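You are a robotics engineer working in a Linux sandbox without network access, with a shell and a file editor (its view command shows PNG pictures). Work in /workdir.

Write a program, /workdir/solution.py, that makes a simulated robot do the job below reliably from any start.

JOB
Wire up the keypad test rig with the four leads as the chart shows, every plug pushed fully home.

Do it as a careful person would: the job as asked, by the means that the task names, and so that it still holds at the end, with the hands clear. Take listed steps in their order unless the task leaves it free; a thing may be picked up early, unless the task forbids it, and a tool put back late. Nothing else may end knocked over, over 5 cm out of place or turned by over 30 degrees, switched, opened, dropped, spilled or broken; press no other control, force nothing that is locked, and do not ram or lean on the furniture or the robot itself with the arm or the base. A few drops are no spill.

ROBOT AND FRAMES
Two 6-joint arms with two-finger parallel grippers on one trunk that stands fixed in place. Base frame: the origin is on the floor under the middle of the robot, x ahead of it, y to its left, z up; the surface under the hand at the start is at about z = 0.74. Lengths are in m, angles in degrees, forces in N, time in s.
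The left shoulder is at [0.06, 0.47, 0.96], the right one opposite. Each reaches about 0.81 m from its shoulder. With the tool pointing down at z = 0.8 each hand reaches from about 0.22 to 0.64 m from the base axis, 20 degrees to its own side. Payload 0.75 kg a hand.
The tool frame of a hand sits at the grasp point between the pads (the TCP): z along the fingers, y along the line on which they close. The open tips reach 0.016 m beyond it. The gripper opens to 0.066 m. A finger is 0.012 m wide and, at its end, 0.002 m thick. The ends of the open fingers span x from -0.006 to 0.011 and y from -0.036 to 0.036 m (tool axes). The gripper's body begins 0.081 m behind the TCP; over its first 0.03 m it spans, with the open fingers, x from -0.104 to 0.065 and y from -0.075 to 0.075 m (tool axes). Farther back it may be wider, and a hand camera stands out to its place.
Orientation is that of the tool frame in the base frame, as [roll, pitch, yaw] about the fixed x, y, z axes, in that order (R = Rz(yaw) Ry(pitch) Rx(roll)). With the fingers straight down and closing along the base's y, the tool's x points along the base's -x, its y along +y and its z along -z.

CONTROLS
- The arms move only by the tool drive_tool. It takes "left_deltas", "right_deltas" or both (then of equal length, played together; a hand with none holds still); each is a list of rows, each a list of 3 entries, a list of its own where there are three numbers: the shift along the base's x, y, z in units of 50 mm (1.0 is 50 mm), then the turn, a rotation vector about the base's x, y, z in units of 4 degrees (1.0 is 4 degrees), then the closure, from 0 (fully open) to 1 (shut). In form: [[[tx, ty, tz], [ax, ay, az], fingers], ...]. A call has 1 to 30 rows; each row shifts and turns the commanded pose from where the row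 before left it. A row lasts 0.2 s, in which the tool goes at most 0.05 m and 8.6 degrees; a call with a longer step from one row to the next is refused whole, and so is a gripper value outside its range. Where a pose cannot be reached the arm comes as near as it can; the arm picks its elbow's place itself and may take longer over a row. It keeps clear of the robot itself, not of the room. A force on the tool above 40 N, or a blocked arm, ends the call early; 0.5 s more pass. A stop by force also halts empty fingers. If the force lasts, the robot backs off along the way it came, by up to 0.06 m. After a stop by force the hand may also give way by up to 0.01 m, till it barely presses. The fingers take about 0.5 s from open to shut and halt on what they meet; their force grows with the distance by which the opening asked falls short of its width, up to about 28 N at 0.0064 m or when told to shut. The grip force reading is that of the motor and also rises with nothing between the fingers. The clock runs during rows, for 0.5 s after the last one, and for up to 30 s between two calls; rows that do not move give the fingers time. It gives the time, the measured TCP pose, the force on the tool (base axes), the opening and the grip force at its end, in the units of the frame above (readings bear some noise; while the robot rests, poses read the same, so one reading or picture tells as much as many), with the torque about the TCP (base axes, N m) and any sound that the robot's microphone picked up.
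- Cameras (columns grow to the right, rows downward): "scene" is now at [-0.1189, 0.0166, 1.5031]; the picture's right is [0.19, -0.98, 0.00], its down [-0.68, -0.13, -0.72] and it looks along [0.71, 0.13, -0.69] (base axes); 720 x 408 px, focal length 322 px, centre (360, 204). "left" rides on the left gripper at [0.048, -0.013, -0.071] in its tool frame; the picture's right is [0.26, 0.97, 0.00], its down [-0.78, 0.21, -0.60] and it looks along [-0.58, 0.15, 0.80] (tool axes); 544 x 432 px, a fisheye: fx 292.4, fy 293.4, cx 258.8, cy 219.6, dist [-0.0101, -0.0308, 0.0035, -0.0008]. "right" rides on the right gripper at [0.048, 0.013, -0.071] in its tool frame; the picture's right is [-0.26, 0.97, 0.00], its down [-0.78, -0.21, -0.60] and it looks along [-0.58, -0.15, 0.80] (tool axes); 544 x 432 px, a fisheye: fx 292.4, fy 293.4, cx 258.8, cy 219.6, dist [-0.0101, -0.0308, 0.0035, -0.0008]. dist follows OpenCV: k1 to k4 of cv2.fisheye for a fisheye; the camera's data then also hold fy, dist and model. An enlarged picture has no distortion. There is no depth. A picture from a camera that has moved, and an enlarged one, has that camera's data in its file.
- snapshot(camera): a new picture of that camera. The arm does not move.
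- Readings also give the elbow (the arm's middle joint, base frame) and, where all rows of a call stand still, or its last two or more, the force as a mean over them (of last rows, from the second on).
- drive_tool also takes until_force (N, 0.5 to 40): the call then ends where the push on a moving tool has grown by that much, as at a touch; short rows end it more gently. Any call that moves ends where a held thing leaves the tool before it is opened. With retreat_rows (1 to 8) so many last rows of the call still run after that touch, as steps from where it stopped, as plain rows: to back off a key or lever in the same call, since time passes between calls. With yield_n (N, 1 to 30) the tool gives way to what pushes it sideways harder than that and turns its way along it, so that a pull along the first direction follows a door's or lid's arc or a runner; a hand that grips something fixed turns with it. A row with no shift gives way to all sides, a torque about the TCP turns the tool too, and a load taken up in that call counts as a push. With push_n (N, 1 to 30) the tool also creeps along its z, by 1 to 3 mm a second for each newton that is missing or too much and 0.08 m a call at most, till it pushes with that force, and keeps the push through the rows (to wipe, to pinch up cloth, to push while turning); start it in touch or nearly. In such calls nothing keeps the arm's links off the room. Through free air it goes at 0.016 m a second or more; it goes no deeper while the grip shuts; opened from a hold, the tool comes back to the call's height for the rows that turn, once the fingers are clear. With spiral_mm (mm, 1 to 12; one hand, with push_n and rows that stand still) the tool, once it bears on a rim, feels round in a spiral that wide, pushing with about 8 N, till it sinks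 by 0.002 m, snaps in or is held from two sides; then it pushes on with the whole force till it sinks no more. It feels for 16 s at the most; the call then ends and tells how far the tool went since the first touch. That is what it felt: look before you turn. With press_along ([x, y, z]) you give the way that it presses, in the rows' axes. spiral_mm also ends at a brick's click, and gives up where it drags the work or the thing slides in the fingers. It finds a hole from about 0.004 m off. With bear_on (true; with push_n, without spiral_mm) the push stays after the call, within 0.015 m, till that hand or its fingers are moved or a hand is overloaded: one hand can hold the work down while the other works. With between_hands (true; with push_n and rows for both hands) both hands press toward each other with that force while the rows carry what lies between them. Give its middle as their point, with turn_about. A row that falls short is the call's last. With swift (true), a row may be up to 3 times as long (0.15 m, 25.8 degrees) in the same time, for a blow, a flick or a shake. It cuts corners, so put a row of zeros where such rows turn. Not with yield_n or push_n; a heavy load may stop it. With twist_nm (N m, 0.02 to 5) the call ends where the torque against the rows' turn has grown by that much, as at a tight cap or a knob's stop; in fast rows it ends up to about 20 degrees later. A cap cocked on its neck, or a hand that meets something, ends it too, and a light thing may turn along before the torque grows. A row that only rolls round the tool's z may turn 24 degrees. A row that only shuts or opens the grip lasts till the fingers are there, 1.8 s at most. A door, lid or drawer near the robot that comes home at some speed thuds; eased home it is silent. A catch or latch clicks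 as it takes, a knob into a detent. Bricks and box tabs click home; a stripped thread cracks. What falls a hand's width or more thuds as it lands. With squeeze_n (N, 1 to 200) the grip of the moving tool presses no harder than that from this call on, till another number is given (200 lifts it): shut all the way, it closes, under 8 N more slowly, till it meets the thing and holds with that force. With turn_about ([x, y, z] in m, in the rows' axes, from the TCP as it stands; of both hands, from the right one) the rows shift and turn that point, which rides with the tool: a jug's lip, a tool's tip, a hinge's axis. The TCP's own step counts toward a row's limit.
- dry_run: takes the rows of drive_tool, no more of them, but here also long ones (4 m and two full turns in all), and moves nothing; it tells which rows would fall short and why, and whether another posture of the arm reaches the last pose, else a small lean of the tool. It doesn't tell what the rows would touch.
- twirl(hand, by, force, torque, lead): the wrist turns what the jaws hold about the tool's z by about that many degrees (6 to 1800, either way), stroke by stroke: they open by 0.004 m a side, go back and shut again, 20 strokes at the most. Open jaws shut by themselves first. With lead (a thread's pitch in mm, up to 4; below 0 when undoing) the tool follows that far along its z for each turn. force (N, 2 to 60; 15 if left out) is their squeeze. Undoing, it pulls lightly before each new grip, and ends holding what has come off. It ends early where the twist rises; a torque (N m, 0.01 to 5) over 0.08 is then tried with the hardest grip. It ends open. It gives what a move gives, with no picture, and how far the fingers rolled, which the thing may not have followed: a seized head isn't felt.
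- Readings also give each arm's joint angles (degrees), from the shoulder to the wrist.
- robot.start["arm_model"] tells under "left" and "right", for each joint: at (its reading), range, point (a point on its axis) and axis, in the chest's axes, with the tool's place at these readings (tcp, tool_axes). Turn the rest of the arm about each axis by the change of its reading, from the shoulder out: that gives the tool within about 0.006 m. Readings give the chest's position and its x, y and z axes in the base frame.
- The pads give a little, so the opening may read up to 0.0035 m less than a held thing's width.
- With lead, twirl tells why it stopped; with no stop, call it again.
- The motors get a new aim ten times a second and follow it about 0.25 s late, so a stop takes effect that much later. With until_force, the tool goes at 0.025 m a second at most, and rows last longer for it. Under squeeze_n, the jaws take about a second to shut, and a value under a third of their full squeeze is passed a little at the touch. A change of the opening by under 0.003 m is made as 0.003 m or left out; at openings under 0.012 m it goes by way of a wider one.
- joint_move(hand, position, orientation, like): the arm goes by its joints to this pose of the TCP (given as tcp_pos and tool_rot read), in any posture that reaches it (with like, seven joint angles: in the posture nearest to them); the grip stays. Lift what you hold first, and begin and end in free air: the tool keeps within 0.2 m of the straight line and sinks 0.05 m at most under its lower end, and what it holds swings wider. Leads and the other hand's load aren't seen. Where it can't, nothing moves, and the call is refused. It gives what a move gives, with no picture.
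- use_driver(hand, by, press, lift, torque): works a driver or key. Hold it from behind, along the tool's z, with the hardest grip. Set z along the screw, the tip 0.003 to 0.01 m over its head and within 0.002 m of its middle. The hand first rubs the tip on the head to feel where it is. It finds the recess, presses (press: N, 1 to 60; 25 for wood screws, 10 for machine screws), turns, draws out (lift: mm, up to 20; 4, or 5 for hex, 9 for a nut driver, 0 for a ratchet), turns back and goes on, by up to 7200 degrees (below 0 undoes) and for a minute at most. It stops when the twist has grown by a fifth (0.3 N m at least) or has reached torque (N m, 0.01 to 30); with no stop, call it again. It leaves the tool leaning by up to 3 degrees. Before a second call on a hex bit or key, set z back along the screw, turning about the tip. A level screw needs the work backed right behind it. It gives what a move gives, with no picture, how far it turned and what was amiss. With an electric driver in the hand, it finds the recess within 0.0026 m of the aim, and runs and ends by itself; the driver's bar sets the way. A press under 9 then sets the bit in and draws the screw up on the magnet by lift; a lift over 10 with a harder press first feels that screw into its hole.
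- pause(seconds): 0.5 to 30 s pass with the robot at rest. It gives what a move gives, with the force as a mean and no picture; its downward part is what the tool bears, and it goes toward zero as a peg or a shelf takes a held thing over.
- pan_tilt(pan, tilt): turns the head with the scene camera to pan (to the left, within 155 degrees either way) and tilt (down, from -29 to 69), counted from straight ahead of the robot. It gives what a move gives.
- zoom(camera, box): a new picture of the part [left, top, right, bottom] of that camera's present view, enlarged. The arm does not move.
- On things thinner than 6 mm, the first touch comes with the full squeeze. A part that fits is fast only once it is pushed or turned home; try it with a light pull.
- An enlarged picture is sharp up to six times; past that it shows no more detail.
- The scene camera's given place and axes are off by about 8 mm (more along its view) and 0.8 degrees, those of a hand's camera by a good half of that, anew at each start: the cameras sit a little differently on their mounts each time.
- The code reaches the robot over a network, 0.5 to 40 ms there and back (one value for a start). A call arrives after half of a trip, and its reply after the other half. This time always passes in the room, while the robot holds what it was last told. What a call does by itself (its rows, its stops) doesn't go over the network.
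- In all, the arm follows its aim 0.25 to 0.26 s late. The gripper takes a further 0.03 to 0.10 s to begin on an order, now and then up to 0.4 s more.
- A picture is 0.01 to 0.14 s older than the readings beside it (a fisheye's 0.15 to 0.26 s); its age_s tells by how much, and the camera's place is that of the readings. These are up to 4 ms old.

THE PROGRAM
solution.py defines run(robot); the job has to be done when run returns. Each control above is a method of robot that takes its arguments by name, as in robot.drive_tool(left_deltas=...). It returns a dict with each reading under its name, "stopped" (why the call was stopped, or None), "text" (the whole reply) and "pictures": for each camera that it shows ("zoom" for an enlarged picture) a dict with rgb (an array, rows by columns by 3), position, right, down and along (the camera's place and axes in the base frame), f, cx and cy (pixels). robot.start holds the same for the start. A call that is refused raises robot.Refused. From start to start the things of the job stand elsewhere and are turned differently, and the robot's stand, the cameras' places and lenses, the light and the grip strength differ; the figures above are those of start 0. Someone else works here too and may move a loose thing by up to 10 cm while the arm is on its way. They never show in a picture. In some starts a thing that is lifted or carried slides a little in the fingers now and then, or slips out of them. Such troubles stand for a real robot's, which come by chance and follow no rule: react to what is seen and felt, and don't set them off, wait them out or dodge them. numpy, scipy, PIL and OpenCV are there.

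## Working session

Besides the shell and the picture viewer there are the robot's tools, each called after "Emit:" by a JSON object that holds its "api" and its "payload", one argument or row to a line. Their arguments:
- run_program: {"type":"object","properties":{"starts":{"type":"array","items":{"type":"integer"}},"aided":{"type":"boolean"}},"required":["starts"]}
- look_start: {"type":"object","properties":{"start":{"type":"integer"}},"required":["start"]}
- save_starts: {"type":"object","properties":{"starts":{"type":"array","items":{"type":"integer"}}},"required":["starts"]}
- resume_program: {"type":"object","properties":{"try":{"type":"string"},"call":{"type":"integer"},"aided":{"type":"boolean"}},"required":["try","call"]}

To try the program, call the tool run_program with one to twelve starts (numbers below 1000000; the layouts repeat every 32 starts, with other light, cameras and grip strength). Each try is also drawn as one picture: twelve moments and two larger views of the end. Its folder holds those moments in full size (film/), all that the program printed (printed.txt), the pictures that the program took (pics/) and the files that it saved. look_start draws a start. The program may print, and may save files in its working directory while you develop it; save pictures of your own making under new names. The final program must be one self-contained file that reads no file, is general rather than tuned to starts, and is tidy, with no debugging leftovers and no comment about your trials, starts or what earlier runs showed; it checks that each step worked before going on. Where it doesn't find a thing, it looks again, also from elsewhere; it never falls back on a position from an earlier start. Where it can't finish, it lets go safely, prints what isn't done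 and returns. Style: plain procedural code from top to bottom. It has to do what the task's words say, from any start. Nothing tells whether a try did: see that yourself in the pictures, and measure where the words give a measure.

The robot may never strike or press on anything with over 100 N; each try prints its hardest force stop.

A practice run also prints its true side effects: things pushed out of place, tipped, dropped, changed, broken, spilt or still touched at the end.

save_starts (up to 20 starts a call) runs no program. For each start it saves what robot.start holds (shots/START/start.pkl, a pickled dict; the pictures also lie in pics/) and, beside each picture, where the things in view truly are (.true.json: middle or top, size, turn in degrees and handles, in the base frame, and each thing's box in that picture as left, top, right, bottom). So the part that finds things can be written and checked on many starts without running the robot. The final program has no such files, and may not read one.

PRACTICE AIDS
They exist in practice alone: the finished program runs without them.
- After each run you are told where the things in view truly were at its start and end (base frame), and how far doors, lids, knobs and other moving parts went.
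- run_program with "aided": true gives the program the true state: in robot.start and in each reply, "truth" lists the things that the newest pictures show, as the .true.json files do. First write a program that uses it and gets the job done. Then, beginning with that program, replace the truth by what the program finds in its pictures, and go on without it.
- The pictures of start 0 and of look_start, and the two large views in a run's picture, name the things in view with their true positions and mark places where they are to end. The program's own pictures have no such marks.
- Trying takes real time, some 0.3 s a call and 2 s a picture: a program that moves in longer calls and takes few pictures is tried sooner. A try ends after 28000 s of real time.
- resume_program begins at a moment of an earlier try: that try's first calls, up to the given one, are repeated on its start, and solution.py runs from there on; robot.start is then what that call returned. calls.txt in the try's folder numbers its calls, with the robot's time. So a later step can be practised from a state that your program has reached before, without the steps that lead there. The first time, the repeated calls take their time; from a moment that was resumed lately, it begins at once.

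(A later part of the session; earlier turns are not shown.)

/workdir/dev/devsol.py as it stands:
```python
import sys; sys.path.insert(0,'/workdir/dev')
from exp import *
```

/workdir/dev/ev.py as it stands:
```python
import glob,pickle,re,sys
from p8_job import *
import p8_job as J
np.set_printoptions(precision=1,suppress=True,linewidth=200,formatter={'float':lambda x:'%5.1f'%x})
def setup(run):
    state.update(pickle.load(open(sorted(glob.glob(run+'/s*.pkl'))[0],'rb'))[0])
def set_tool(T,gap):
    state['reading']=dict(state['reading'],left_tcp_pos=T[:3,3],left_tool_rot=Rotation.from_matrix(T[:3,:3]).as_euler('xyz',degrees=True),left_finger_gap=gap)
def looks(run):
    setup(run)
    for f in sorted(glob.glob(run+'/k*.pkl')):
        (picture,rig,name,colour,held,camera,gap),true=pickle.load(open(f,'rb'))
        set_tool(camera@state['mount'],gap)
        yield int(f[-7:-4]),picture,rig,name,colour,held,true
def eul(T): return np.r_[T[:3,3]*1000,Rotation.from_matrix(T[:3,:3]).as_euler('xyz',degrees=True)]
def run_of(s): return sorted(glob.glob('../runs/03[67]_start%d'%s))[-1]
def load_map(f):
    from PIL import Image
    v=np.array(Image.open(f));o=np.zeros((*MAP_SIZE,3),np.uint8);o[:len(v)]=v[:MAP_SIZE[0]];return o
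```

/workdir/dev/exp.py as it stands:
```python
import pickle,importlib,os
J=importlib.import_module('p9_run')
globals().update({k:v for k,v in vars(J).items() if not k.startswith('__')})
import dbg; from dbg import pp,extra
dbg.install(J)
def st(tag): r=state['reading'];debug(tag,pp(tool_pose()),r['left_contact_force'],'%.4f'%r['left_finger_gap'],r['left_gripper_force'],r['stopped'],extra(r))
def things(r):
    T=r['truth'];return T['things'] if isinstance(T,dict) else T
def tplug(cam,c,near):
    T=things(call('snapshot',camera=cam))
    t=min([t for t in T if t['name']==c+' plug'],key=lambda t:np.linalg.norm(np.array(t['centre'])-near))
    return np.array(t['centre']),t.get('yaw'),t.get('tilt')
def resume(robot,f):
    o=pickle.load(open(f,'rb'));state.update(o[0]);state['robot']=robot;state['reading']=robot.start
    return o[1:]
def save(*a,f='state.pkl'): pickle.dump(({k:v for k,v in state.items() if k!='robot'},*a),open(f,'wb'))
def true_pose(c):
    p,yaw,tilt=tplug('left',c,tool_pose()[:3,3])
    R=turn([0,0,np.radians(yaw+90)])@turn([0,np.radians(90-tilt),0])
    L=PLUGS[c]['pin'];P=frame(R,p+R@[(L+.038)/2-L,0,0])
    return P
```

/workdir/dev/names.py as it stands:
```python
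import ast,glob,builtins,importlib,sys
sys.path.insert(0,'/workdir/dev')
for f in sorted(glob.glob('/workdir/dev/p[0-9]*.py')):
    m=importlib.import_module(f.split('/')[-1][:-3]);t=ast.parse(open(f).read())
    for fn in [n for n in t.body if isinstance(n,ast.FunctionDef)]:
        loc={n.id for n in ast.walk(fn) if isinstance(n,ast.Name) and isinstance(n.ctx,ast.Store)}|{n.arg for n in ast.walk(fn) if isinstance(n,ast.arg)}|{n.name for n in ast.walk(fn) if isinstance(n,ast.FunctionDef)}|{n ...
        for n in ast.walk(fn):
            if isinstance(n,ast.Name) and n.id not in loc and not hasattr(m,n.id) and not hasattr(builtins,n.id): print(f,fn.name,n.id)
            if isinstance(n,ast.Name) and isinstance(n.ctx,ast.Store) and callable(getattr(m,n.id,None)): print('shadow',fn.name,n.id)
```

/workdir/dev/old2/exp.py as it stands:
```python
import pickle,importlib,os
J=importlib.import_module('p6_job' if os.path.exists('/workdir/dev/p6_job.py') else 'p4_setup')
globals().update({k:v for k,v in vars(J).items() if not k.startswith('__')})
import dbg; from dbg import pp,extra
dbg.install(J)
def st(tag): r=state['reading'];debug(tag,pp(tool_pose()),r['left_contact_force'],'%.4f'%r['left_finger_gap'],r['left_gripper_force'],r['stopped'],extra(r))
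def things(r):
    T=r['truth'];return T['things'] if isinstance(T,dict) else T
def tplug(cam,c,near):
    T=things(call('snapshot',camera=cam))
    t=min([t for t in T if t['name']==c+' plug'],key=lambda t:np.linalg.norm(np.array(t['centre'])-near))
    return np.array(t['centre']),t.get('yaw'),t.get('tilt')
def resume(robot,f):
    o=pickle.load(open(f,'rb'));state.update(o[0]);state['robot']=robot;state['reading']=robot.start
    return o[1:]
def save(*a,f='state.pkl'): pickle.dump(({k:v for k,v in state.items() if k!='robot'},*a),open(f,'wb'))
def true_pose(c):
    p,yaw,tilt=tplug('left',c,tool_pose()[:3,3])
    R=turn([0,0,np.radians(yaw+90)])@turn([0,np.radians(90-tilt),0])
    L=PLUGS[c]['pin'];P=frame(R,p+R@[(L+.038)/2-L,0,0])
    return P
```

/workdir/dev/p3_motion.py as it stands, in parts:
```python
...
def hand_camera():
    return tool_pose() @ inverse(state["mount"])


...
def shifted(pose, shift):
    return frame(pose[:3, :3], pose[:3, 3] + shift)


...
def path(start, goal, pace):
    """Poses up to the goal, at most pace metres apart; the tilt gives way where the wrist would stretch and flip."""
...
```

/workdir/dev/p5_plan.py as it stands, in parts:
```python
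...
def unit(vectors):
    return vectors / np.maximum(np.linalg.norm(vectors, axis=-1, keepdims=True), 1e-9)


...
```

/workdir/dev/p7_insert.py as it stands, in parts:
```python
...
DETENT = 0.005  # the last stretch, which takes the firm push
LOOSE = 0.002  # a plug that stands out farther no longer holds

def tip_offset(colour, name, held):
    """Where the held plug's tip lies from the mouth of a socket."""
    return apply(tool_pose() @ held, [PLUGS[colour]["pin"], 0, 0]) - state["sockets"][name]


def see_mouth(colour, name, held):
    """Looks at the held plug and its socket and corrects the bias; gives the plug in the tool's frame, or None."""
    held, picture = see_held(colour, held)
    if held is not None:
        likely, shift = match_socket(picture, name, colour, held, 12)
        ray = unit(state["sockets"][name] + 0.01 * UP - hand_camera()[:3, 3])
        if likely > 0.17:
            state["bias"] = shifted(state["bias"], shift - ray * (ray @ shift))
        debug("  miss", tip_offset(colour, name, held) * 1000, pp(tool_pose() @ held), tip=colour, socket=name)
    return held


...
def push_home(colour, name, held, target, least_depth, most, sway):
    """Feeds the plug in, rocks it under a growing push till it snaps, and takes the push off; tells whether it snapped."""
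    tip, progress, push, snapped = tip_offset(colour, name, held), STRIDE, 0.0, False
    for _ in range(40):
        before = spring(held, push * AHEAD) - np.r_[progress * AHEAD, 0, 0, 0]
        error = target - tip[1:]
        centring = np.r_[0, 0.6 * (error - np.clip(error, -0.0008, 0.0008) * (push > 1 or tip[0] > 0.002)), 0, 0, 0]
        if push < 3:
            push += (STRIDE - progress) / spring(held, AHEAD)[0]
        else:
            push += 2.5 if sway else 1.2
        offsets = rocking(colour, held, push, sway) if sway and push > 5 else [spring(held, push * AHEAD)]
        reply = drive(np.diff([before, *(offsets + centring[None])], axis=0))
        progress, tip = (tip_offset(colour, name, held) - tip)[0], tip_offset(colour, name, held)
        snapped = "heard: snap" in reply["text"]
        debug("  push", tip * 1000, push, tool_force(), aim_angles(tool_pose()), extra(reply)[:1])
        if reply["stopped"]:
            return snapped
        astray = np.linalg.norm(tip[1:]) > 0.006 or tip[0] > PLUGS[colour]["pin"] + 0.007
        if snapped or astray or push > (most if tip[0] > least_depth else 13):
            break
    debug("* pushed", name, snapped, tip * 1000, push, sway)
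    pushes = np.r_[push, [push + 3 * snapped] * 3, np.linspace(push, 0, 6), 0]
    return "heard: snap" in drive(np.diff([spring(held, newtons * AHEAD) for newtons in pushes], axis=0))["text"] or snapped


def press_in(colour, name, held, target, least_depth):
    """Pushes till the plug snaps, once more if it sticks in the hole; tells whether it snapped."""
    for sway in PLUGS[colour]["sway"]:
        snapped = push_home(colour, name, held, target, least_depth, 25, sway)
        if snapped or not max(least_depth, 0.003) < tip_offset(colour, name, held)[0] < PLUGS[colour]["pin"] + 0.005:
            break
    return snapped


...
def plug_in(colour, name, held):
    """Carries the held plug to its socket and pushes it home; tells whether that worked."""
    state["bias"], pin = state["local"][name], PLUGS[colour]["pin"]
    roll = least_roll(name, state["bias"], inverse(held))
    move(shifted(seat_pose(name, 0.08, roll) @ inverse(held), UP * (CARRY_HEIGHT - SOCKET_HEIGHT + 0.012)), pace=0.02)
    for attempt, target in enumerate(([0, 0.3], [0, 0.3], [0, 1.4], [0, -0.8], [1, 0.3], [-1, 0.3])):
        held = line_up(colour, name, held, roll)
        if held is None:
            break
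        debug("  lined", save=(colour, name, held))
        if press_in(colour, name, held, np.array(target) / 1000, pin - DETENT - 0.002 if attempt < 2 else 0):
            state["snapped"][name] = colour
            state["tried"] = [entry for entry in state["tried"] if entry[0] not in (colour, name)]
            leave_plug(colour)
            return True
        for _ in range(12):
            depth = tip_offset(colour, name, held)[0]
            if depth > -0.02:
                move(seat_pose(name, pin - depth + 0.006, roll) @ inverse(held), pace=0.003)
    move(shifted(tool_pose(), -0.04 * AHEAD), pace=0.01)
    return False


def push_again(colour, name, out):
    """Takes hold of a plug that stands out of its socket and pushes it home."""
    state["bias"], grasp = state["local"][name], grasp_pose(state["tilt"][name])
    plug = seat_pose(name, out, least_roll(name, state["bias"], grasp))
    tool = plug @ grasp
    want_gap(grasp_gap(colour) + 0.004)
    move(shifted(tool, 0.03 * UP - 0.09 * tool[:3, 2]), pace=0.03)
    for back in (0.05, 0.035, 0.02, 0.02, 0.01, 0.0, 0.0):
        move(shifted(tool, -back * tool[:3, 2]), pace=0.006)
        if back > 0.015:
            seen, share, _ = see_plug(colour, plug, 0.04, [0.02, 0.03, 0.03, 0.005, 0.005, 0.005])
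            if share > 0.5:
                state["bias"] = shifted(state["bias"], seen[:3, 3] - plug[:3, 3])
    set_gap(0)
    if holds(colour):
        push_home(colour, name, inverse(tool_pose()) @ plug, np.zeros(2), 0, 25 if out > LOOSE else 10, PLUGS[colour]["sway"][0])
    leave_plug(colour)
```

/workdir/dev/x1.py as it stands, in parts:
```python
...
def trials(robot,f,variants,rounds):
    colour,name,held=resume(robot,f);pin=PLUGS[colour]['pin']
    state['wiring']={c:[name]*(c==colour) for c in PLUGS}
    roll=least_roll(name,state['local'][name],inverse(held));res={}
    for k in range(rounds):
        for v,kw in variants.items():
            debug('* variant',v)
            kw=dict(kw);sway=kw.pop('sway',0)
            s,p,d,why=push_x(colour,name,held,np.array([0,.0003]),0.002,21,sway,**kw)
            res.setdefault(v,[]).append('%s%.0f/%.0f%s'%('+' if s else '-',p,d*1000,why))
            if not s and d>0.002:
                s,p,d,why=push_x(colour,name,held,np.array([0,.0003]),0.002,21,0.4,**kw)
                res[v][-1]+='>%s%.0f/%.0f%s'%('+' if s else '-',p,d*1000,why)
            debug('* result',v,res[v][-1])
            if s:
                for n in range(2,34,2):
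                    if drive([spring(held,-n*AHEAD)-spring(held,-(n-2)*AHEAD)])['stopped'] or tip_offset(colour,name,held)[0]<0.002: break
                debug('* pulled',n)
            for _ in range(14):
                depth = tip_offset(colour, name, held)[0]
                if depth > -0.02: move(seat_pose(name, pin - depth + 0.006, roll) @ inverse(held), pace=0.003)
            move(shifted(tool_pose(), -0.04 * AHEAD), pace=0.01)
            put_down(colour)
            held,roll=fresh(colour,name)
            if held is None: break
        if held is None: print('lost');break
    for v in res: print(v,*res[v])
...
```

View /tmp/m.png

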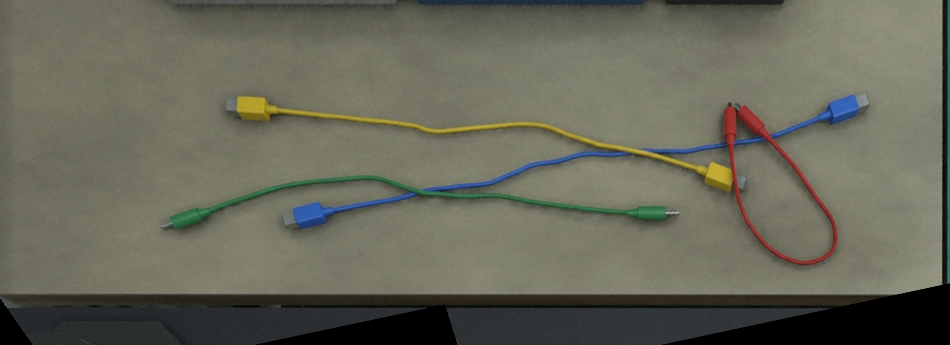

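```bash
cd /workdir/runs; for r in 050_start44 050_start40; do grep -a "  held\|lined\|pushed\|STOP\|shut" $r/log.txt | awk -v a=$([ $r = 050_start44 ] && echo 500 || echo 70) -v b=$([ $r = 050_start44 ] && echo 680 || echo 200) '$1>a && $1<b' | cut -c1-100; echo; done
```

```text
 515.6    held [ 2.73  0.17 -0.88] mm [-0.   -1.33  0.37] deg
 519.2    held [ 2.54  0.07 -0.84] mm [-0.   -1.19  0.27] deg
 522.7    held [ 1.98  0.03 -0.56] mm [ 0.   -1.08  0.17] deg
 522.7    lined call 378
 542.1  STOP stopped in row 1 (left hand): the arm was blocked; the commanded pose is now the measur
 564.0  STOP stopped in row 4 (left hand): the arm was blocked; the commanded pose is now the measur
 575.2    held [ 1.55 -0.12 -1.35] mm [ 0.01  0.45 -0.46] deg
 579.2    held [ 1.8  -0.14 -1.46] mm [ 0.   -0.06 -0.56] deg
 582.6    held [ 1.27 -0.17 -1.23] mm [ 0.    0.31 -0.54] deg
 582.6    lined call 434
 601.9  STOP stopped in row 1 (left hand): the arm was blocked; the commanded pose is now the measur
 623.0  STOP stopped in row 4 (left hand): the arm was blocked; the commanded pose is now the measur
 633.5    held [ 1.26 -0.11 -2.09] mm [ 0.01  2.24 -0.46] deg
 637.8    held [ 1.59 -0.11 -2.24] mm [ 0.    1.49 -0.57] deg
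 641.2    held [ 0.93 -0.15 -1.98] mm [ 0.01  2.17 -0.49] deg
 641.2    lined call 489
 660.7  STOP stopped in row 1 (left hand): the arm was blocked; the commanded pose is now the measur
 678.4  * pushed 5 V True [ 9.82 -2.17  1.89] 18.06 0.40

  90.2    held [ 1.11  0.41 -5.01] mm [-0.04 -1.9   1.08] deg
  93.8    held [ 0.83  0.19 -5.76] mm [-0.03 -0.02  0.71] deg
  97.3    held [ 0.25  0.09 -5.49] mm [-0.03  0.6   0.78] deg
  97.3    lined call 76
 110.5  * pushed 5 V False [ 2.99 -1.97  0.45] 15.04 0
 125.6    held [ 1.15 -0.7  -4.68] mm [ 0.04 -3.51 -1.9 ] deg
 129.7    held [ 0.86 -0.77 -4.44] mm [ 0.03 -3.45 -1.85] deg
 133.2    held [ 0.75 -0.83 -4.38] mm [ 0.04 -3.39 -1.89] deg
 133.2    lined call 112
 147.1  * pushed 5 V False [ 2.99 -2.8   0.79] 15.32 0
 162.0    held [ 0.87 -1.54 -6.08] mm [ 0.08  1.02 -4.02] deg
 166.1    held [ 0.67 -1.57 -5.97] mm [ 0.08  1.19 -3.9 ] deg
 169.5    held [ 0.54 -1.63 -5.87] mm [ 0.08  0.87 -4.  ] deg
 169.5    lined call 149
 189.1  STOP stopped in row 1 (left hand): the arm was blocked; the commanded pose is now the measur
 197.4  * pushed 5 V True [ 7.24 -2.73  2.43] 8.63 0.40
```

```bash
cat > /workdir/solution.py <<'E'
import sys; sys.path.insert(0,'/workdir/dev')
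from x1 import *
V=dict(A=dict(step=1),C=dict(cap=0,sway=.4,step=1.5),E=dict(cap=0,side=2.5,step=1.5),F=dict(sway=.4,step=1.5),G=dict(side=5,grow=.06,step=1.5))
def run(robot):
    trials(robot,'/workdir/runs/050_start44/c378.pkl',V,5)
E
```

```text
(no output)
```

Emit:
{"api": "resume_program", "payload": {
  "try": "050_start44",
  "call": 378
}}

```text
start 44: the program ran to its end; ended at 1306 s after 590 calls; force stops 1, the hardest at 40 N; side effects: none; picture: runs/059_start44/film.png
truly, at the start (base frame, m): red lead middle [0.415, -0.013, 0.743]; red plug middle [0.392, 0.167, 0.746], turned 13.0 degrees; red plug middle [0.415, -0.194, 0.746], turned 178.0 degrees; yellow lead middle [0.37, 0.017, 0.743]; yellow plug middle [0.389, 0.255, 0.746], turned -6.0 degrees; yellow plug middle [0.35, -0.221, 0.746], turned 175.0 degrees; green lead middle [0.443, 0.025, 0.743]; green plug middle [0.423, 0.263, 0.746], turned 6.0 degrees; green plug middle [0.463, -0.213, 0.746], turned -175.0 degrees; blue lead middle [0.332, 0.172, 0.742]; blue plug middle [0.376, 0.442, 0.746], turned -9.0 degrees; blue plug middle [0.287, -0.098, 0.746], turned 171.0 degrees; top frame middle [0.46, -0.442, 0.761], turned -90.0 degrees
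truly, at the end (base frame, m): red lead middle [0.388, -0.006, 0.751]; red plug middle [0.478, 0.056, 0.757], turned -2.0 degrees; red plug middle [0.402, -0.141, 0.746], turned 74.0 degrees; yellow lead middle [0.412, 0.173, 0.762]; yellow plug middle [0.512, 0.289, 0.785], turned -89.0 degrees; yellow plug middle [0.512, 0.143, 0.785], turned -89.0 degrees; green lead middle [0.415, 0.136, 0.758]; green plug middle [0.513, 0.237, 0.785], turned -90.0 degrees; green plug middle [0.512, 0.039, 0.785], turned -90.0 degrees; blue lead middle [0.403, 0.216, 0.76]; blue plug middle [0.512, 0.393, 0.785], turned -89.0 degrees; blue plug middle [0.512, 0.091, 0.785], turned -90.0 degrees; top frame middle [0.46, -0.442, 0.761], turned -90.0 degrees; green membrane middle [0.46, -0.53, 0.757], turned -90.0 degrees; parts rest middle [0.46, -0.53, 0.748], turned -90.0 degrees; blue dome sheet middle [0.46, -0.618, 0.759], turned -90.0 degrees
lost
A +16/8f -17/5B>+8/8
C +14/9
E +14/9
F +12/9
G -14/6F>-17/6B
```

```bash
cd /workdir/runs/059_start44; tail -4 log.txt | cut -c1-170; cp $(ls m*.png | tail -1) /tmp/m.png; cat /workdir/dev/t2.py
```

```text
1297.3 #085   cable 9
1297.3  * FAILED
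1306.0 #086 survey call 968
1306.0    options red [(array([-39.28, -23.89]), -91)] 0 []
from ev import *
import time
J.HOOK[0]=lambda *a,**k:print(*a)
for f in sys.argv[1:]:
    r,n=f.split('/');r='../runs/'+r.replace('_','_start')
    state.update(pickle.load(open(r+'/s%s.pkl'%n,'rb'))[0]);state['tried']=[];print('==',f)
    t=time.time();cost,colour,action,d=next_step(lead_scores(load_map(r+'/m%s.png'%n),state['bench']['scene']))
    print('  ->',colour,action.__name__,'%.1f'%cost,d[0][:2,3]*1000,aim_angles(d[1]),d[2],None if d[3] is None else d[3][:2,3]*1000,'%.1fs'%(time.time()-t))
```

View /tmp/m.png

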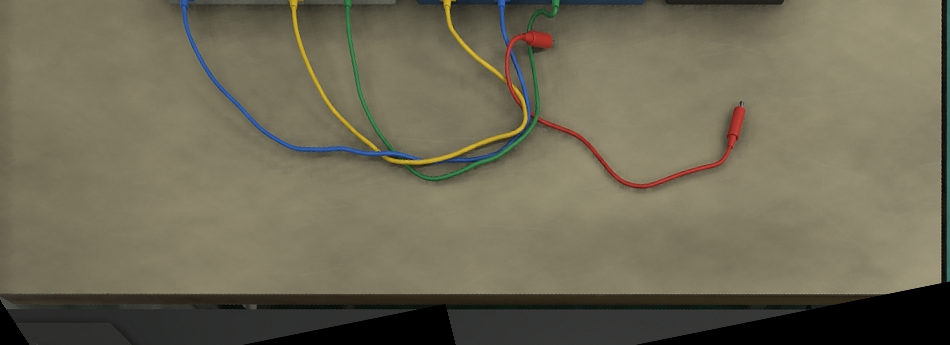

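```bash
cd /workdir/dev; sed -i "s/\[name\]\*(c==colour)/[name,name]*(c==colour)/" x1.py; cat > /workdir/solution.py <<'E'
import sys; sys.path.insert(0,'/workdir/dev')
from x1 import *
V=dict(C=dict(cap=0,sway=.4,step=1.5),E=dict(cap=0,side=2.5,step=1.5),F=dict(sway=.4,step=1.5),A=dict(step=1))
def run(robot):
    trials(robot,'/workdir/runs/050_start40/c076.pkl',V,6)
E
```

```text
(no output)
```

Emit:
{"api": "resume_program", "payload": {
  "try": "050_start40",
  "call": 76
}}

```text
start 40: the program ran to its end; ended at 2355 s after 1753 calls; force stops 4, the hardest at 40 N; side effects: tr red lead a is still touched; picture: runs/060_start40/film.png
truly, at the start (base frame, m): red lead middle [0.461, 0.152, 0.743]; red plug middle [0.49, 0.332, 0.746], turned -9.0 degrees; red plug middle [0.431, -0.027, 0.746], turned 171.0 degrees; yellow lead middle [0.398, 0.157, 0.743]; yellow plug middle [0.417, 0.394, 0.746], turned -4.0 degrees; yellow plug middle [0.356, -0.077, 0.747], turned 162.0 degrees; green lead middle [0.34, 0.229, 0.746]; green plug middle [0.309, 0.462, 0.746], turned -161.0 degrees; green plug middle [0.335, -0.009, 0.746], turned 1.0 degrees; blue lead middle [0.367, 0.069, 0.742]; blue plug middle [0.31, 0.336, 0.746], turned 12.0 degrees; blue plug middle [0.419, -0.2, 0.746], turned -168.0 degrees; top frame middle [0.46, -0.392, 0.761], turned -90.0 degrees
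truly, at the end (base frame, m): red lead middle [0.323, -0.013, 0.758]; red plug middle [0.493, -0.054, 0.784], turned -89.0 degrees; red plug middle [0.202, 0.028, 0.661], turned 96.0 degrees; yellow lead middle [0.401, 0.162, 0.743]; yellow plug middle [0.418, 0.395, 0.746], turned -2.0 degrees; yellow plug middle [0.305, -0.042, 0.747], turned 134.0 degrees; green lead middle [0.378, 0.342, 0.744]; green plug middle [0.287, 0.523, 0.746], turned 72.0 degrees; green plug middle [0.336, 0.117, 0.746], turned 165.0 degrees; blue lead middle [0.356, 0.075, 0.742]; blue plug middle [0.309, 0.345, 0.746], turned 12.0 degrees; blue plug middle [0.416, -0.191, 0.746], turned -163.0 degrees; top frame middle [0.46, -0.392, 0.761], turned -90.0 degrees; green membrane middle [0.46, -0.48, 0.757], turned -90.0 degrees; parts rest middle [0.46, -0.48, 0.748], turned -90.0 degrees; blue dome sheet middle [0.46, -0.568, 0.759], turned -90.0 degrees
C +11/8 +9/9 -18/7F>+17/11 +9/8 -20/7F>+18/12f -18/8F>+17/12
E +12/10 +12/9 -18/5B>-20/5B -5/-2 -18/6B>+20/9B -17/5F>-20/5B
F -19/5B>-18/4B +8/8 +17/10f +9/7 -18/7B>+6/9 -17/4B>-18/4B
A +13/7 -18/3B>+18/10f +17/9f +10/9 +16/8f +15/7
```

```bash
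cd /workdir/dev; python - <<'E'
s=open('p7_insert.py').read()
s=s.replace('''def see_mouth(colour, name, held):''','''def line_of_sight(name):
    return unit(state["sockets"][name] + 0.01 * UP - hand_camera()[:3, 3])


def see_mouth(colour, name, held):''')
s=s.replace('''        ray = unit(state["sockets"][name] + 0.01 * UP - hand_camera()[:3, 3])
''','''        ray = line_of_sight(name)
''')
s=s.replace("push += 2.5 if sway else 1.2","push += 2.0 if sway else 1.0")
s=s.replace("least_depth else 13)","least_depth else 11)")
s=s.replace("least_depth, 25, sway)","least_depth, FIRM, sway)")
s=s.replace("max(least_depth, 0.003) <","max(least_depth, 0.002) <")
s=s.replace("pin - DETENT - 0.002 if","pin - DETENT - 0.003 if")
s=s.replace("25 if out > LOOSE else 10,","FIRM if out > LOOSE else 9,")
s=s.replace("LOOSE = 0.002","FIRM = 21  # N, the hardest push on a plug\nLOOSE = 0.002")
s=s.replace('''        for _ in range(12):
            depth''','''        # A tip that met the box early tells what the camera can't: how far off the box is along the line of sight.
        early, ray = np.clip(tip_offset(colour, name, held)[0] + 0.001, -0.005, 0), line_of_sight(name)
        state["bias"] = shifted(state["bias"], early * ray / ray[0])
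        for _ in range(12):
            depth''')
open('p7_insert.py','w').write(s)
E
python names.py; cp devsol.py /workdir/solution.py
```

```text
(no output)
```

Emit:
{"api": "run_program", "payload": {
  "starts": [64,65,66,67,68,69,70,71]
}}

```text
start 64: the program ran to its end; ended at 645 s after 502 calls; force stops 2, the hardest at 40 N; side effects: none; picture: runs/061_start64/film.png
truly, at the start (base frame, m): red lead middle [0.485, 0.048, 0.743]; red plug middle [0.476, 0.23, 0.746], turned 3.0 degrees; red plug middle [0.493, -0.133, 0.746], turned -177.0 degrees; yellow lead middle [0.424, 0.209, 0.743]; yellow plug middle [0.448, 0.446, 0.746], turned -6.0 degrees; yellow plug middle [0.4, -0.028, 0.746], turned 175.0 degrees; green lead middle [0.333, 0.155, 0.743]; green plug middle [0.329, 0.394, 0.746], turned 1.0 degrees; green plug middle [0.336, -0.084, 0.746], turned -179.0 degrees; blue lead middle [0.388, 0.122, 0.742]; blue plug middle [0.386, 0.396, 0.746], turned 0.0 degrees; blue plug middle [0.39, -0.151, 0.746], turned -179.0 degrees
truly, at the end (base frame, m): red lead middle [0.416, -0.05, 0.764]; red plug middle [0.51, -0.103, 0.784], turned -94.0 degrees; red plug middle [0.511, -0.013, 0.784], turned -89.0 degrees; yellow lead middle [0.392, 0.214, 0.761]; yellow plug middle [0.512, 0.289, 0.785], turned -90.0 degrees; yellow plug middle [0.512, 0.143, 0.785], turned -89.0 degrees; green lead middle [0.395, 0.142, 0.762]; green plug middle [0.513, 0.237, 0.785], turned -90.0 degrees; green plug middle [0.513, 0.039, 0.785], turned -90.0 degrees; blue lead middle [0.39, 0.242, 0.757]; blue plug middle [0.512, 0.393, 0.785], turned -90.0 degrees; blue plug middle [0.512, 0.091, 0.784], turned -90.0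 degrees; top frame middle [0.46, -0.442, 0.761], turned -90.0 degrees; green membrane middle [0.46, -0.53, 0.757], turned -90.0 degrees; parts rest middle [0.46, -0.53, 0.748], turned -90.0 degrees; blue dome sheet middle [0.46, -0.618, 0.759], turned -90.0 degrees

start 65: the program ran to its end; ended at 589 s after 442 calls; force stops 0; side effects: none; picture: runs/061_start65/film.png
truly, at the start (base frame, m): red lead middle [0.481, 0.034, 0.743]; red plug middle [0.464, 0.215, 0.746], turned 5.0 degrees; red plug middle [0.498, -0.147, 0.746], turned -175.0 degrees; yellow lead middle [0.432, 0.084, 0.743]; yellow plug middle [0.402, 0.321, 0.746], turned 7.0 degrees; yellow plug middle [0.463, -0.152, 0.746], turned -173.0 degrees; green lead middle [0.339, 0.101, 0.743]; green plug middle [0.332, 0.34, 0.746], turned 2.0 degrees; green plug middle [0.346, -0.138, 0.746], turned -178.0 degrees; blue lead middle [0.32, 0.206, 0.742]; blue plug middle [0.321, 0.48, 0.746], turned 0.0 degrees; blue plug middle [0.317, -0.067, 0.746], turned 180.0 degrees
truly, at the end (base frame, m): red lead middle [0.415, -0.05, 0.766]; red plug middle [0.51, -0.103, 0.785], turned -93.0 degrees; red plug middle [0.51, -0.012, 0.785], turned -95.0 degrees; yellow lead middle [0.39, 0.209, 0.762]; yellow plug middle [0.512, 0.289, 0.785], turned -90.0 degrees; yellow plug middle [0.512, 0.143, 0.785], turned -90.0 degrees; green lead middle [0.41, 0.171, 0.763]; green plug middle [0.513, 0.237, 0.785], turned -90.0 degrees; green plug middle [0.513, 0.039, 0.785], turned -89.0 degrees; blue lead middle [0.39, 0.242, 0.757]; blue plug middle [0.512, 0.393, 0.785], turned -90.0 degrees; blue plug middle [0.512, 0.091, 0.785], turned -90.0 degrees; top frame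 middle [0.46, -0.442, 0.761], turned -90.0 degrees; green membrane middle [0.46, -0.53, 0.757], turned -90.0 degrees; parts rest middle [0.46, -0.53, 0.748], turned -90.0 degrees; blue dome sheet middle [0.46, -0.618, 0.759], turned -90.0 degrees

start 66: the program ran to its end; ended at 695 s after 495 calls; force stops 0; side effects: none; picture: runs/061_start66/film.png
truly, at the start (base frame, m): red lead middle [0.477, 0.123, 0.743]; red plug middle [0.455, 0.303, 0.746], turned 5.0 degrees; red plug middle [0.499, -0.057, 0.746], turned -173.0 degrees; yellow lead middle [0.463, 0.035, 0.744]; yellow plug middle [0.509, 0.269, 0.746], turned -9.0 degrees; yellow plug middle [0.435, -0.202, 0.746], turned 176.0 degrees; green lead middle [0.393, 0.116, 0.743]; green plug middle [0.355, 0.352, 0.746], turned 9.0 degrees; green plug middle [0.43, -0.12, 0.746], turned -171.0 degrees; blue lead middle [0.325, 0.058, 0.742]; blue plug middle [0.297, 0.33, 0.746], turned 6.0 degrees; blue plug middle [0.351, -0.214, 0.746], turned -174.0 degrees
truly, at the end (base frame, m): red lead middle [0.419, -0.042, 0.764]; red plug middle [0.51, -0.103, 0.784], turned -94.0 degrees; red plug middle [0.51, -0.012, 0.785], turned -93.0 degrees; yellow lead middle [0.396, 0.193, 0.761]; yellow plug middle [0.512, 0.289, 0.785], turned -90.0 degrees; yellow plug middle [0.512, 0.143, 0.785], turned -90.0 degrees; green lead middle [0.402, 0.163, 0.761]; green plug middle [0.513, 0.237, 0.785], turned -90.0 degrees; green plug middle [0.513, 0.039, 0.785], turned -89.0 degrees; blue lead middle [0.389, 0.243, 0.759]; blue plug middle [0.512, 0.393, 0.785], turned -91.0 degrees; blue plug middle [0.512, 0.091, 0.785], turned -90.0 degrees; top frame middle [0.46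, -0.442, 0.761], turned -90.0 degrees; green membrane middle [0.46, -0.53, 0.757], turned -90.0 degrees; parts rest middle [0.46, -0.53, 0.748], turned -90.0 degrees; blue dome sheet middle [0.46, -0.618, 0.759], turned -90.0 degrees

start 67: the program ran to its end; ended at 2180 s after 1245 calls; force stops 3, the hardest at 57 N; side effects: none; picture: runs/061_start67/film.png
truly, at the start (base frame, m): red lead middle [0.402, 0.269, 0.743]; red plug middle [0.395, 0.45, 0.746], turned 5.0 degrees; red plug middle [0.414, 0.088, 0.746], turned -170.0 degrees; yellow lead middle [0.422, 0.134, 0.743]; yellow plug middle [0.436, 0.372, 0.746], turned -4.0 degrees; yellow plug middle [0.41, -0.104, 0.746], turned 177.0 degrees; green lead middle [0.375, 0.142, 0.743]; green plug middle [0.372, 0.381, 0.746], turned 1.0 degrees; green plug middle [0.378, -0.097, 0.746], turned -179.0 degrees; blue lead middle [0.262, 0.185, 0.742]; blue plug middle [0.261, 0.459, 0.746], turned 0.0 degrees; blue plug middle [0.263, -0.088, 0.746], turned -180.0 degrees
truly, at the end (base frame, m): red lead middle [0.389, 0.074, 0.777]; red plug middle [0.461, 0.087, 0.785], turned -90.0 degrees; red plug middle [0.461, -0.004, 0.785], turned 89.0 degrees; yellow lead middle [0.354, 0.298, 0.748]; yellow plug middle [0.313, 0.403, 0.748], turned 162.0 degrees; yellow plug middle [0.447, 0.12, 0.751], turned -118.0 degrees; green lead middle [0.38, 0.213, 0.762]; green plug middle [0.463, 0.337, 0.785], turned -90.0 degrees; green plug middle [0.463, 0.139, 0.785], turned -90.0 degrees; blue lead middle [0.341, 0.344, 0.756]; blue plug middle [0.462, 0.493, 0.785], turned -89.0 degrees; blue plug middle [0.462, 0.192, 0.785], turned -92.0 degrees; top frame middle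 [0.41, -0.342, 0.761], turned -90.0 degrees; green membrane middle [0.41, -0.43, 0.757], turned -90.0 degrees; parts rest middle [0.41, -0.43, 0.748], turned -90.0 degrees; blue dome sheet middle [0.41, -0.518, 0.759], turned -90.0 degrees
Not done: the yellow lead is not home in C.
Not done: the yellow lead is not home in ROWS.

start 68: the program ran to its end; ended at 744 s after 525 calls; force stops 0; side effects: none; picture: runs/061_start68/film.png
truly, at the start (base frame, m): red lead middle [0.444, 0.131, 0.744]; red plug middle [0.458, 0.312, 0.746], turned -1.0 degrees; red plug middle [0.419, -0.049, 0.746], turned 171.0 degrees; yellow lead middle [0.388, 0.039, 0.743]; yellow plug middle [0.4, 0.277, 0.746], turned -3.0 degrees; yellow plug middle [0.376, -0.199, 0.746], turned 177.0 degrees; green lead middle [0.351, 0.118, 0.743]; green plug middle [0.363, 0.357, 0.746], turned -3.0 degrees; green plug middle [0.339, -0.12, 0.746], turned 177.0 degrees; blue lead middle [0.423, 0.137, 0.742]; blue plug middle [0.403, 0.409, 0.746], turned 9.0 degrees; blue plug middle [0.477, -0.127, 0.746], turned -166.0 degrees
truly, at the end (base frame, m): red lead middle [0.418, 0.001, 0.769]; red plug middle [0.51, -0.054, 0.785], turned -92.0 degrees; red plug middle [0.511, 0.037, 0.785], turned -90.0 degrees; yellow lead middle [0.396, 0.286, 0.762]; yellow plug middle [0.513, 0.339, 0.785], turned -90.0 degrees; yellow plug middle [0.513, 0.193, 0.785], turned -90.0 degrees; green lead middle [0.409, 0.211, 0.759]; green plug middle [0.513, 0.287, 0.785], turned -90.0 degrees; green plug middle [0.513, 0.089, 0.785], turned -90.0 degrees; blue lead middle [0.395, 0.297, 0.757]; blue plug middle [0.512, 0.443, 0.785], turned -90.0 degrees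; blue plug middle [0.513, 0.141, 0.785], turned -90.0 degrees; top frame middle [0.46, -0.392, 0.761], turned -90.0 degrees; green membrane middle [0.46, -0.48, 0.757], turned -90.0 degrees; parts rest middle [0.46, -0.48, 0.748], turned -90.0 degrees; blue dome sheet middle [0.46, -0.568, 0.759], turned -90.0 degrees

start 69: the program ran to its end; ended at 617 s after 462 calls; force stops 0; side effects: none; picture: runs/061_start69/film.png
truly, at the start (base frame, m): red lead middle [0.416, 0.028, 0.743]; red plug middle [0.432, 0.209, 0.746], turned -5.0 degrees; red plug middle [0.401, -0.153, 0.746], turned 175.0 degrees; yellow lead middle [0.476, 0.072, 0.743]; yellow plug middle [0.49, 0.31, 0.746], turned -3.0 degrees; yellow plug middle [0.462, -0.166, 0.746], turned 177.0 degrees; green lead middle [0.364, 0.091, 0.743]; green plug middle [0.373, 0.33, 0.746], turned -2.0 degrees; green plug middle [0.356, -0.148, 0.746], turned 178.0 degrees; blue lead middle [0.281, 0.093, 0.742]; blue plug middle [0.264, 0.366, 0.746], turned 3.0 degrees; blue plug middle [0.297, -0.18, 0.746], turned -177.0 degrees
truly, at the end (base frame, m): red lead middle [0.458, -0.007, 0.775]; red plug middle [0.51, -0.103, 0.785], turned -94.0 degrees; red plug middle [0.51, -0.012, 0.785], turned 89.0 degrees; yellow lead middle [0.426, 0.159, 0.763]; yellow plug middle [0.512, 0.289, 0.785], turned -90.0 degrees; yellow plug middle [0.512, 0.143, 0.785], turned -90.0 degrees; green lead middle [0.396, 0.139, 0.76]; green plug middle [0.513, 0.237, 0.785], turned -90.0 degrees; green plug middle [0.513, 0.039, 0.785], turned -90.0 degrees; blue lead middle [0.389, 0.243, 0.759]; blue plug middle [0.512, 0.393, 0.785], turned -90.0 degrees; blue plug middle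 [0.512, 0.091, 0.785], turned -90.0 degrees; top frame middle [0.46, -0.442, 0.761], turned -90.0 degrees; green membrane middle [0.46, -0.53, 0.757], turned -90.0 degrees; parts rest middle [0.46, -0.53, 0.748], turned -90.0 degrees; blue dome sheet middle [0.46, -0.618, 0.759], turned -90.0 degrees

start 70: the program ran to its end; ended at 681 s after 501 calls; force stops 1, the hardest at 40 N; side effects: none; picture: runs/061_start70/film.png
truly, at the start (base frame, m): red lead middle [0.4, 0.056, 0.743]; red plug middle [0.372, 0.235, 0.746], turned 8.0 degrees; red plug middle [0.427, -0.123, 0.746], turned -173.0 degrees; yellow lead middle [0.4, 0.03, 0.744]; yellow plug middle [0.413, 0.259, 0.746], turned 21.0 degrees; yellow plug middle [0.388, -0.198, 0.746], turned -160.0 degrees; green lead middle [0.464, 0.115, 0.743]; green plug middle [0.441, 0.353, 0.746], turned 6.0 degrees; green plug middle [0.487, -0.123, 0.746], turned -174.0 degrees; blue lead middle [0.284, 0.054, 0.742]; blue plug middle [0.277, 0.327, 0.746], turned 1.0 degrees; blue plug middle [0.291, -0.219, 0.746], turned -179.0 degrees
truly, at the end (base frame, m): red lead middle [0.418, -0.045, 0.765]; red plug middle [0.51, -0.103, 0.785], turned -93.0 degrees; red plug middle [0.51, -0.012, 0.785], turned -93.0 degrees; yellow lead middle [0.392, 0.203, 0.761]; yellow plug middle [0.512, 0.289, 0.785], turned -90.0 degrees; yellow plug middle [0.512, 0.143, 0.785], turned -90.0 degrees; green lead middle [0.407, 0.172, 0.763]; green plug middle [0.513, 0.237, 0.785], turned -90.0 degrees; green plug middle [0.513, 0.039, 0.785], turned -85.0 degrees; blue lead middle [0.388, 0.243, 0.762]; blue plug middle [0.512, 0.393, 0.785], turned -90.0 degrees; blue plug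 middle [0.513, 0.091, 0.785], turned -90.0 degrees; top frame middle [0.46, -0.442, 0.761], turned -90.0 degrees; green membrane middle [0.46, -0.53, 0.757], turned -90.0 degrees; parts rest middle [0.46, -0.53, 0.748], turned -90.0 degrees; blue dome sheet middle [0.46, -0.618, 0.759], turned -90.0 degrees

start 71: the program ran to its end; ended at 615 s after 461 calls; force stops 0; side effects: none; picture: runs/061_start71/film.png
truly, at the start (base frame, m): red lead middle [0.426, 0.088, 0.745]; red plug middle [0.406, 0.268, 0.746], turned 14.0 degrees; red plug middle [0.408, -0.09, 0.746], turned 166.0 degrees; yellow lead middle [0.394, 0.12, 0.743]; yellow plug middle [0.435, 0.354, 0.746], turned -5.0 degrees; yellow plug middle [0.365, -0.115, 0.746], turned 179.0 degrees; green lead middle [0.34, 0.111, 0.743]; green plug middle [0.384, 0.346, 0.746], turned -11.0 degrees; green plug middle [0.295, -0.124, 0.746], turned 169.0 degrees; blue lead middle [0.279, 0.27, 0.742]; blue plug middle [0.282, 0.544, 0.746], turned -1.0 degrees; blue plug middle [0.276, -0.003, 0.746], turned 179.0 degrees; top frame middle [0.41, -0.392, 0.761], turned -90.0 degrees; wiring chart middle [0.762, 0.148, 0.99], turned -91.0 degrees
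truly, at the end (base frame, m): red lead middle [0.374, 0.018, 0.768]; red plug middle [0.461, 0.037, 0.785], turned -89.0 degrees; red plug middle [0.46, -0.053, 0.786], turned 90.0 degrees; yellow lead middle [0.344, 0.256, 0.76]; yellow plug middle [0.462, 0.339, 0.785], turned -90.0 degrees; yellow plug middle [0.462, 0.193, 0.785], turned -90.0 degrees; green lead middle [0.351, 0.178, 0.76]; green plug middle [0.463, 0.287, 0.785], turned -90.0 degrees; green plug middle [0.463, 0.089, 0.785], turned -89.0 degrees; blue lead middle [0.339, 0.295, 0.76]; blue plug middle [0.462, 0.444, 0.784], turned -92.0 degrees; blue plug middle [0.462, 0.141, 0.785], turned -89.0 degrees; top frame middle [0.41, -0.392, 0.761], turned -90.0 degrees; green membrane middle [0.41, -0.48, 0.757], turned -90.0 degrees; parts rest middle [0.41, -0.48, 0.748], turned -90.0 degrees; blue dome sheet middle [0.41, -0.568, 0.759], turned -90.0 degrees
```

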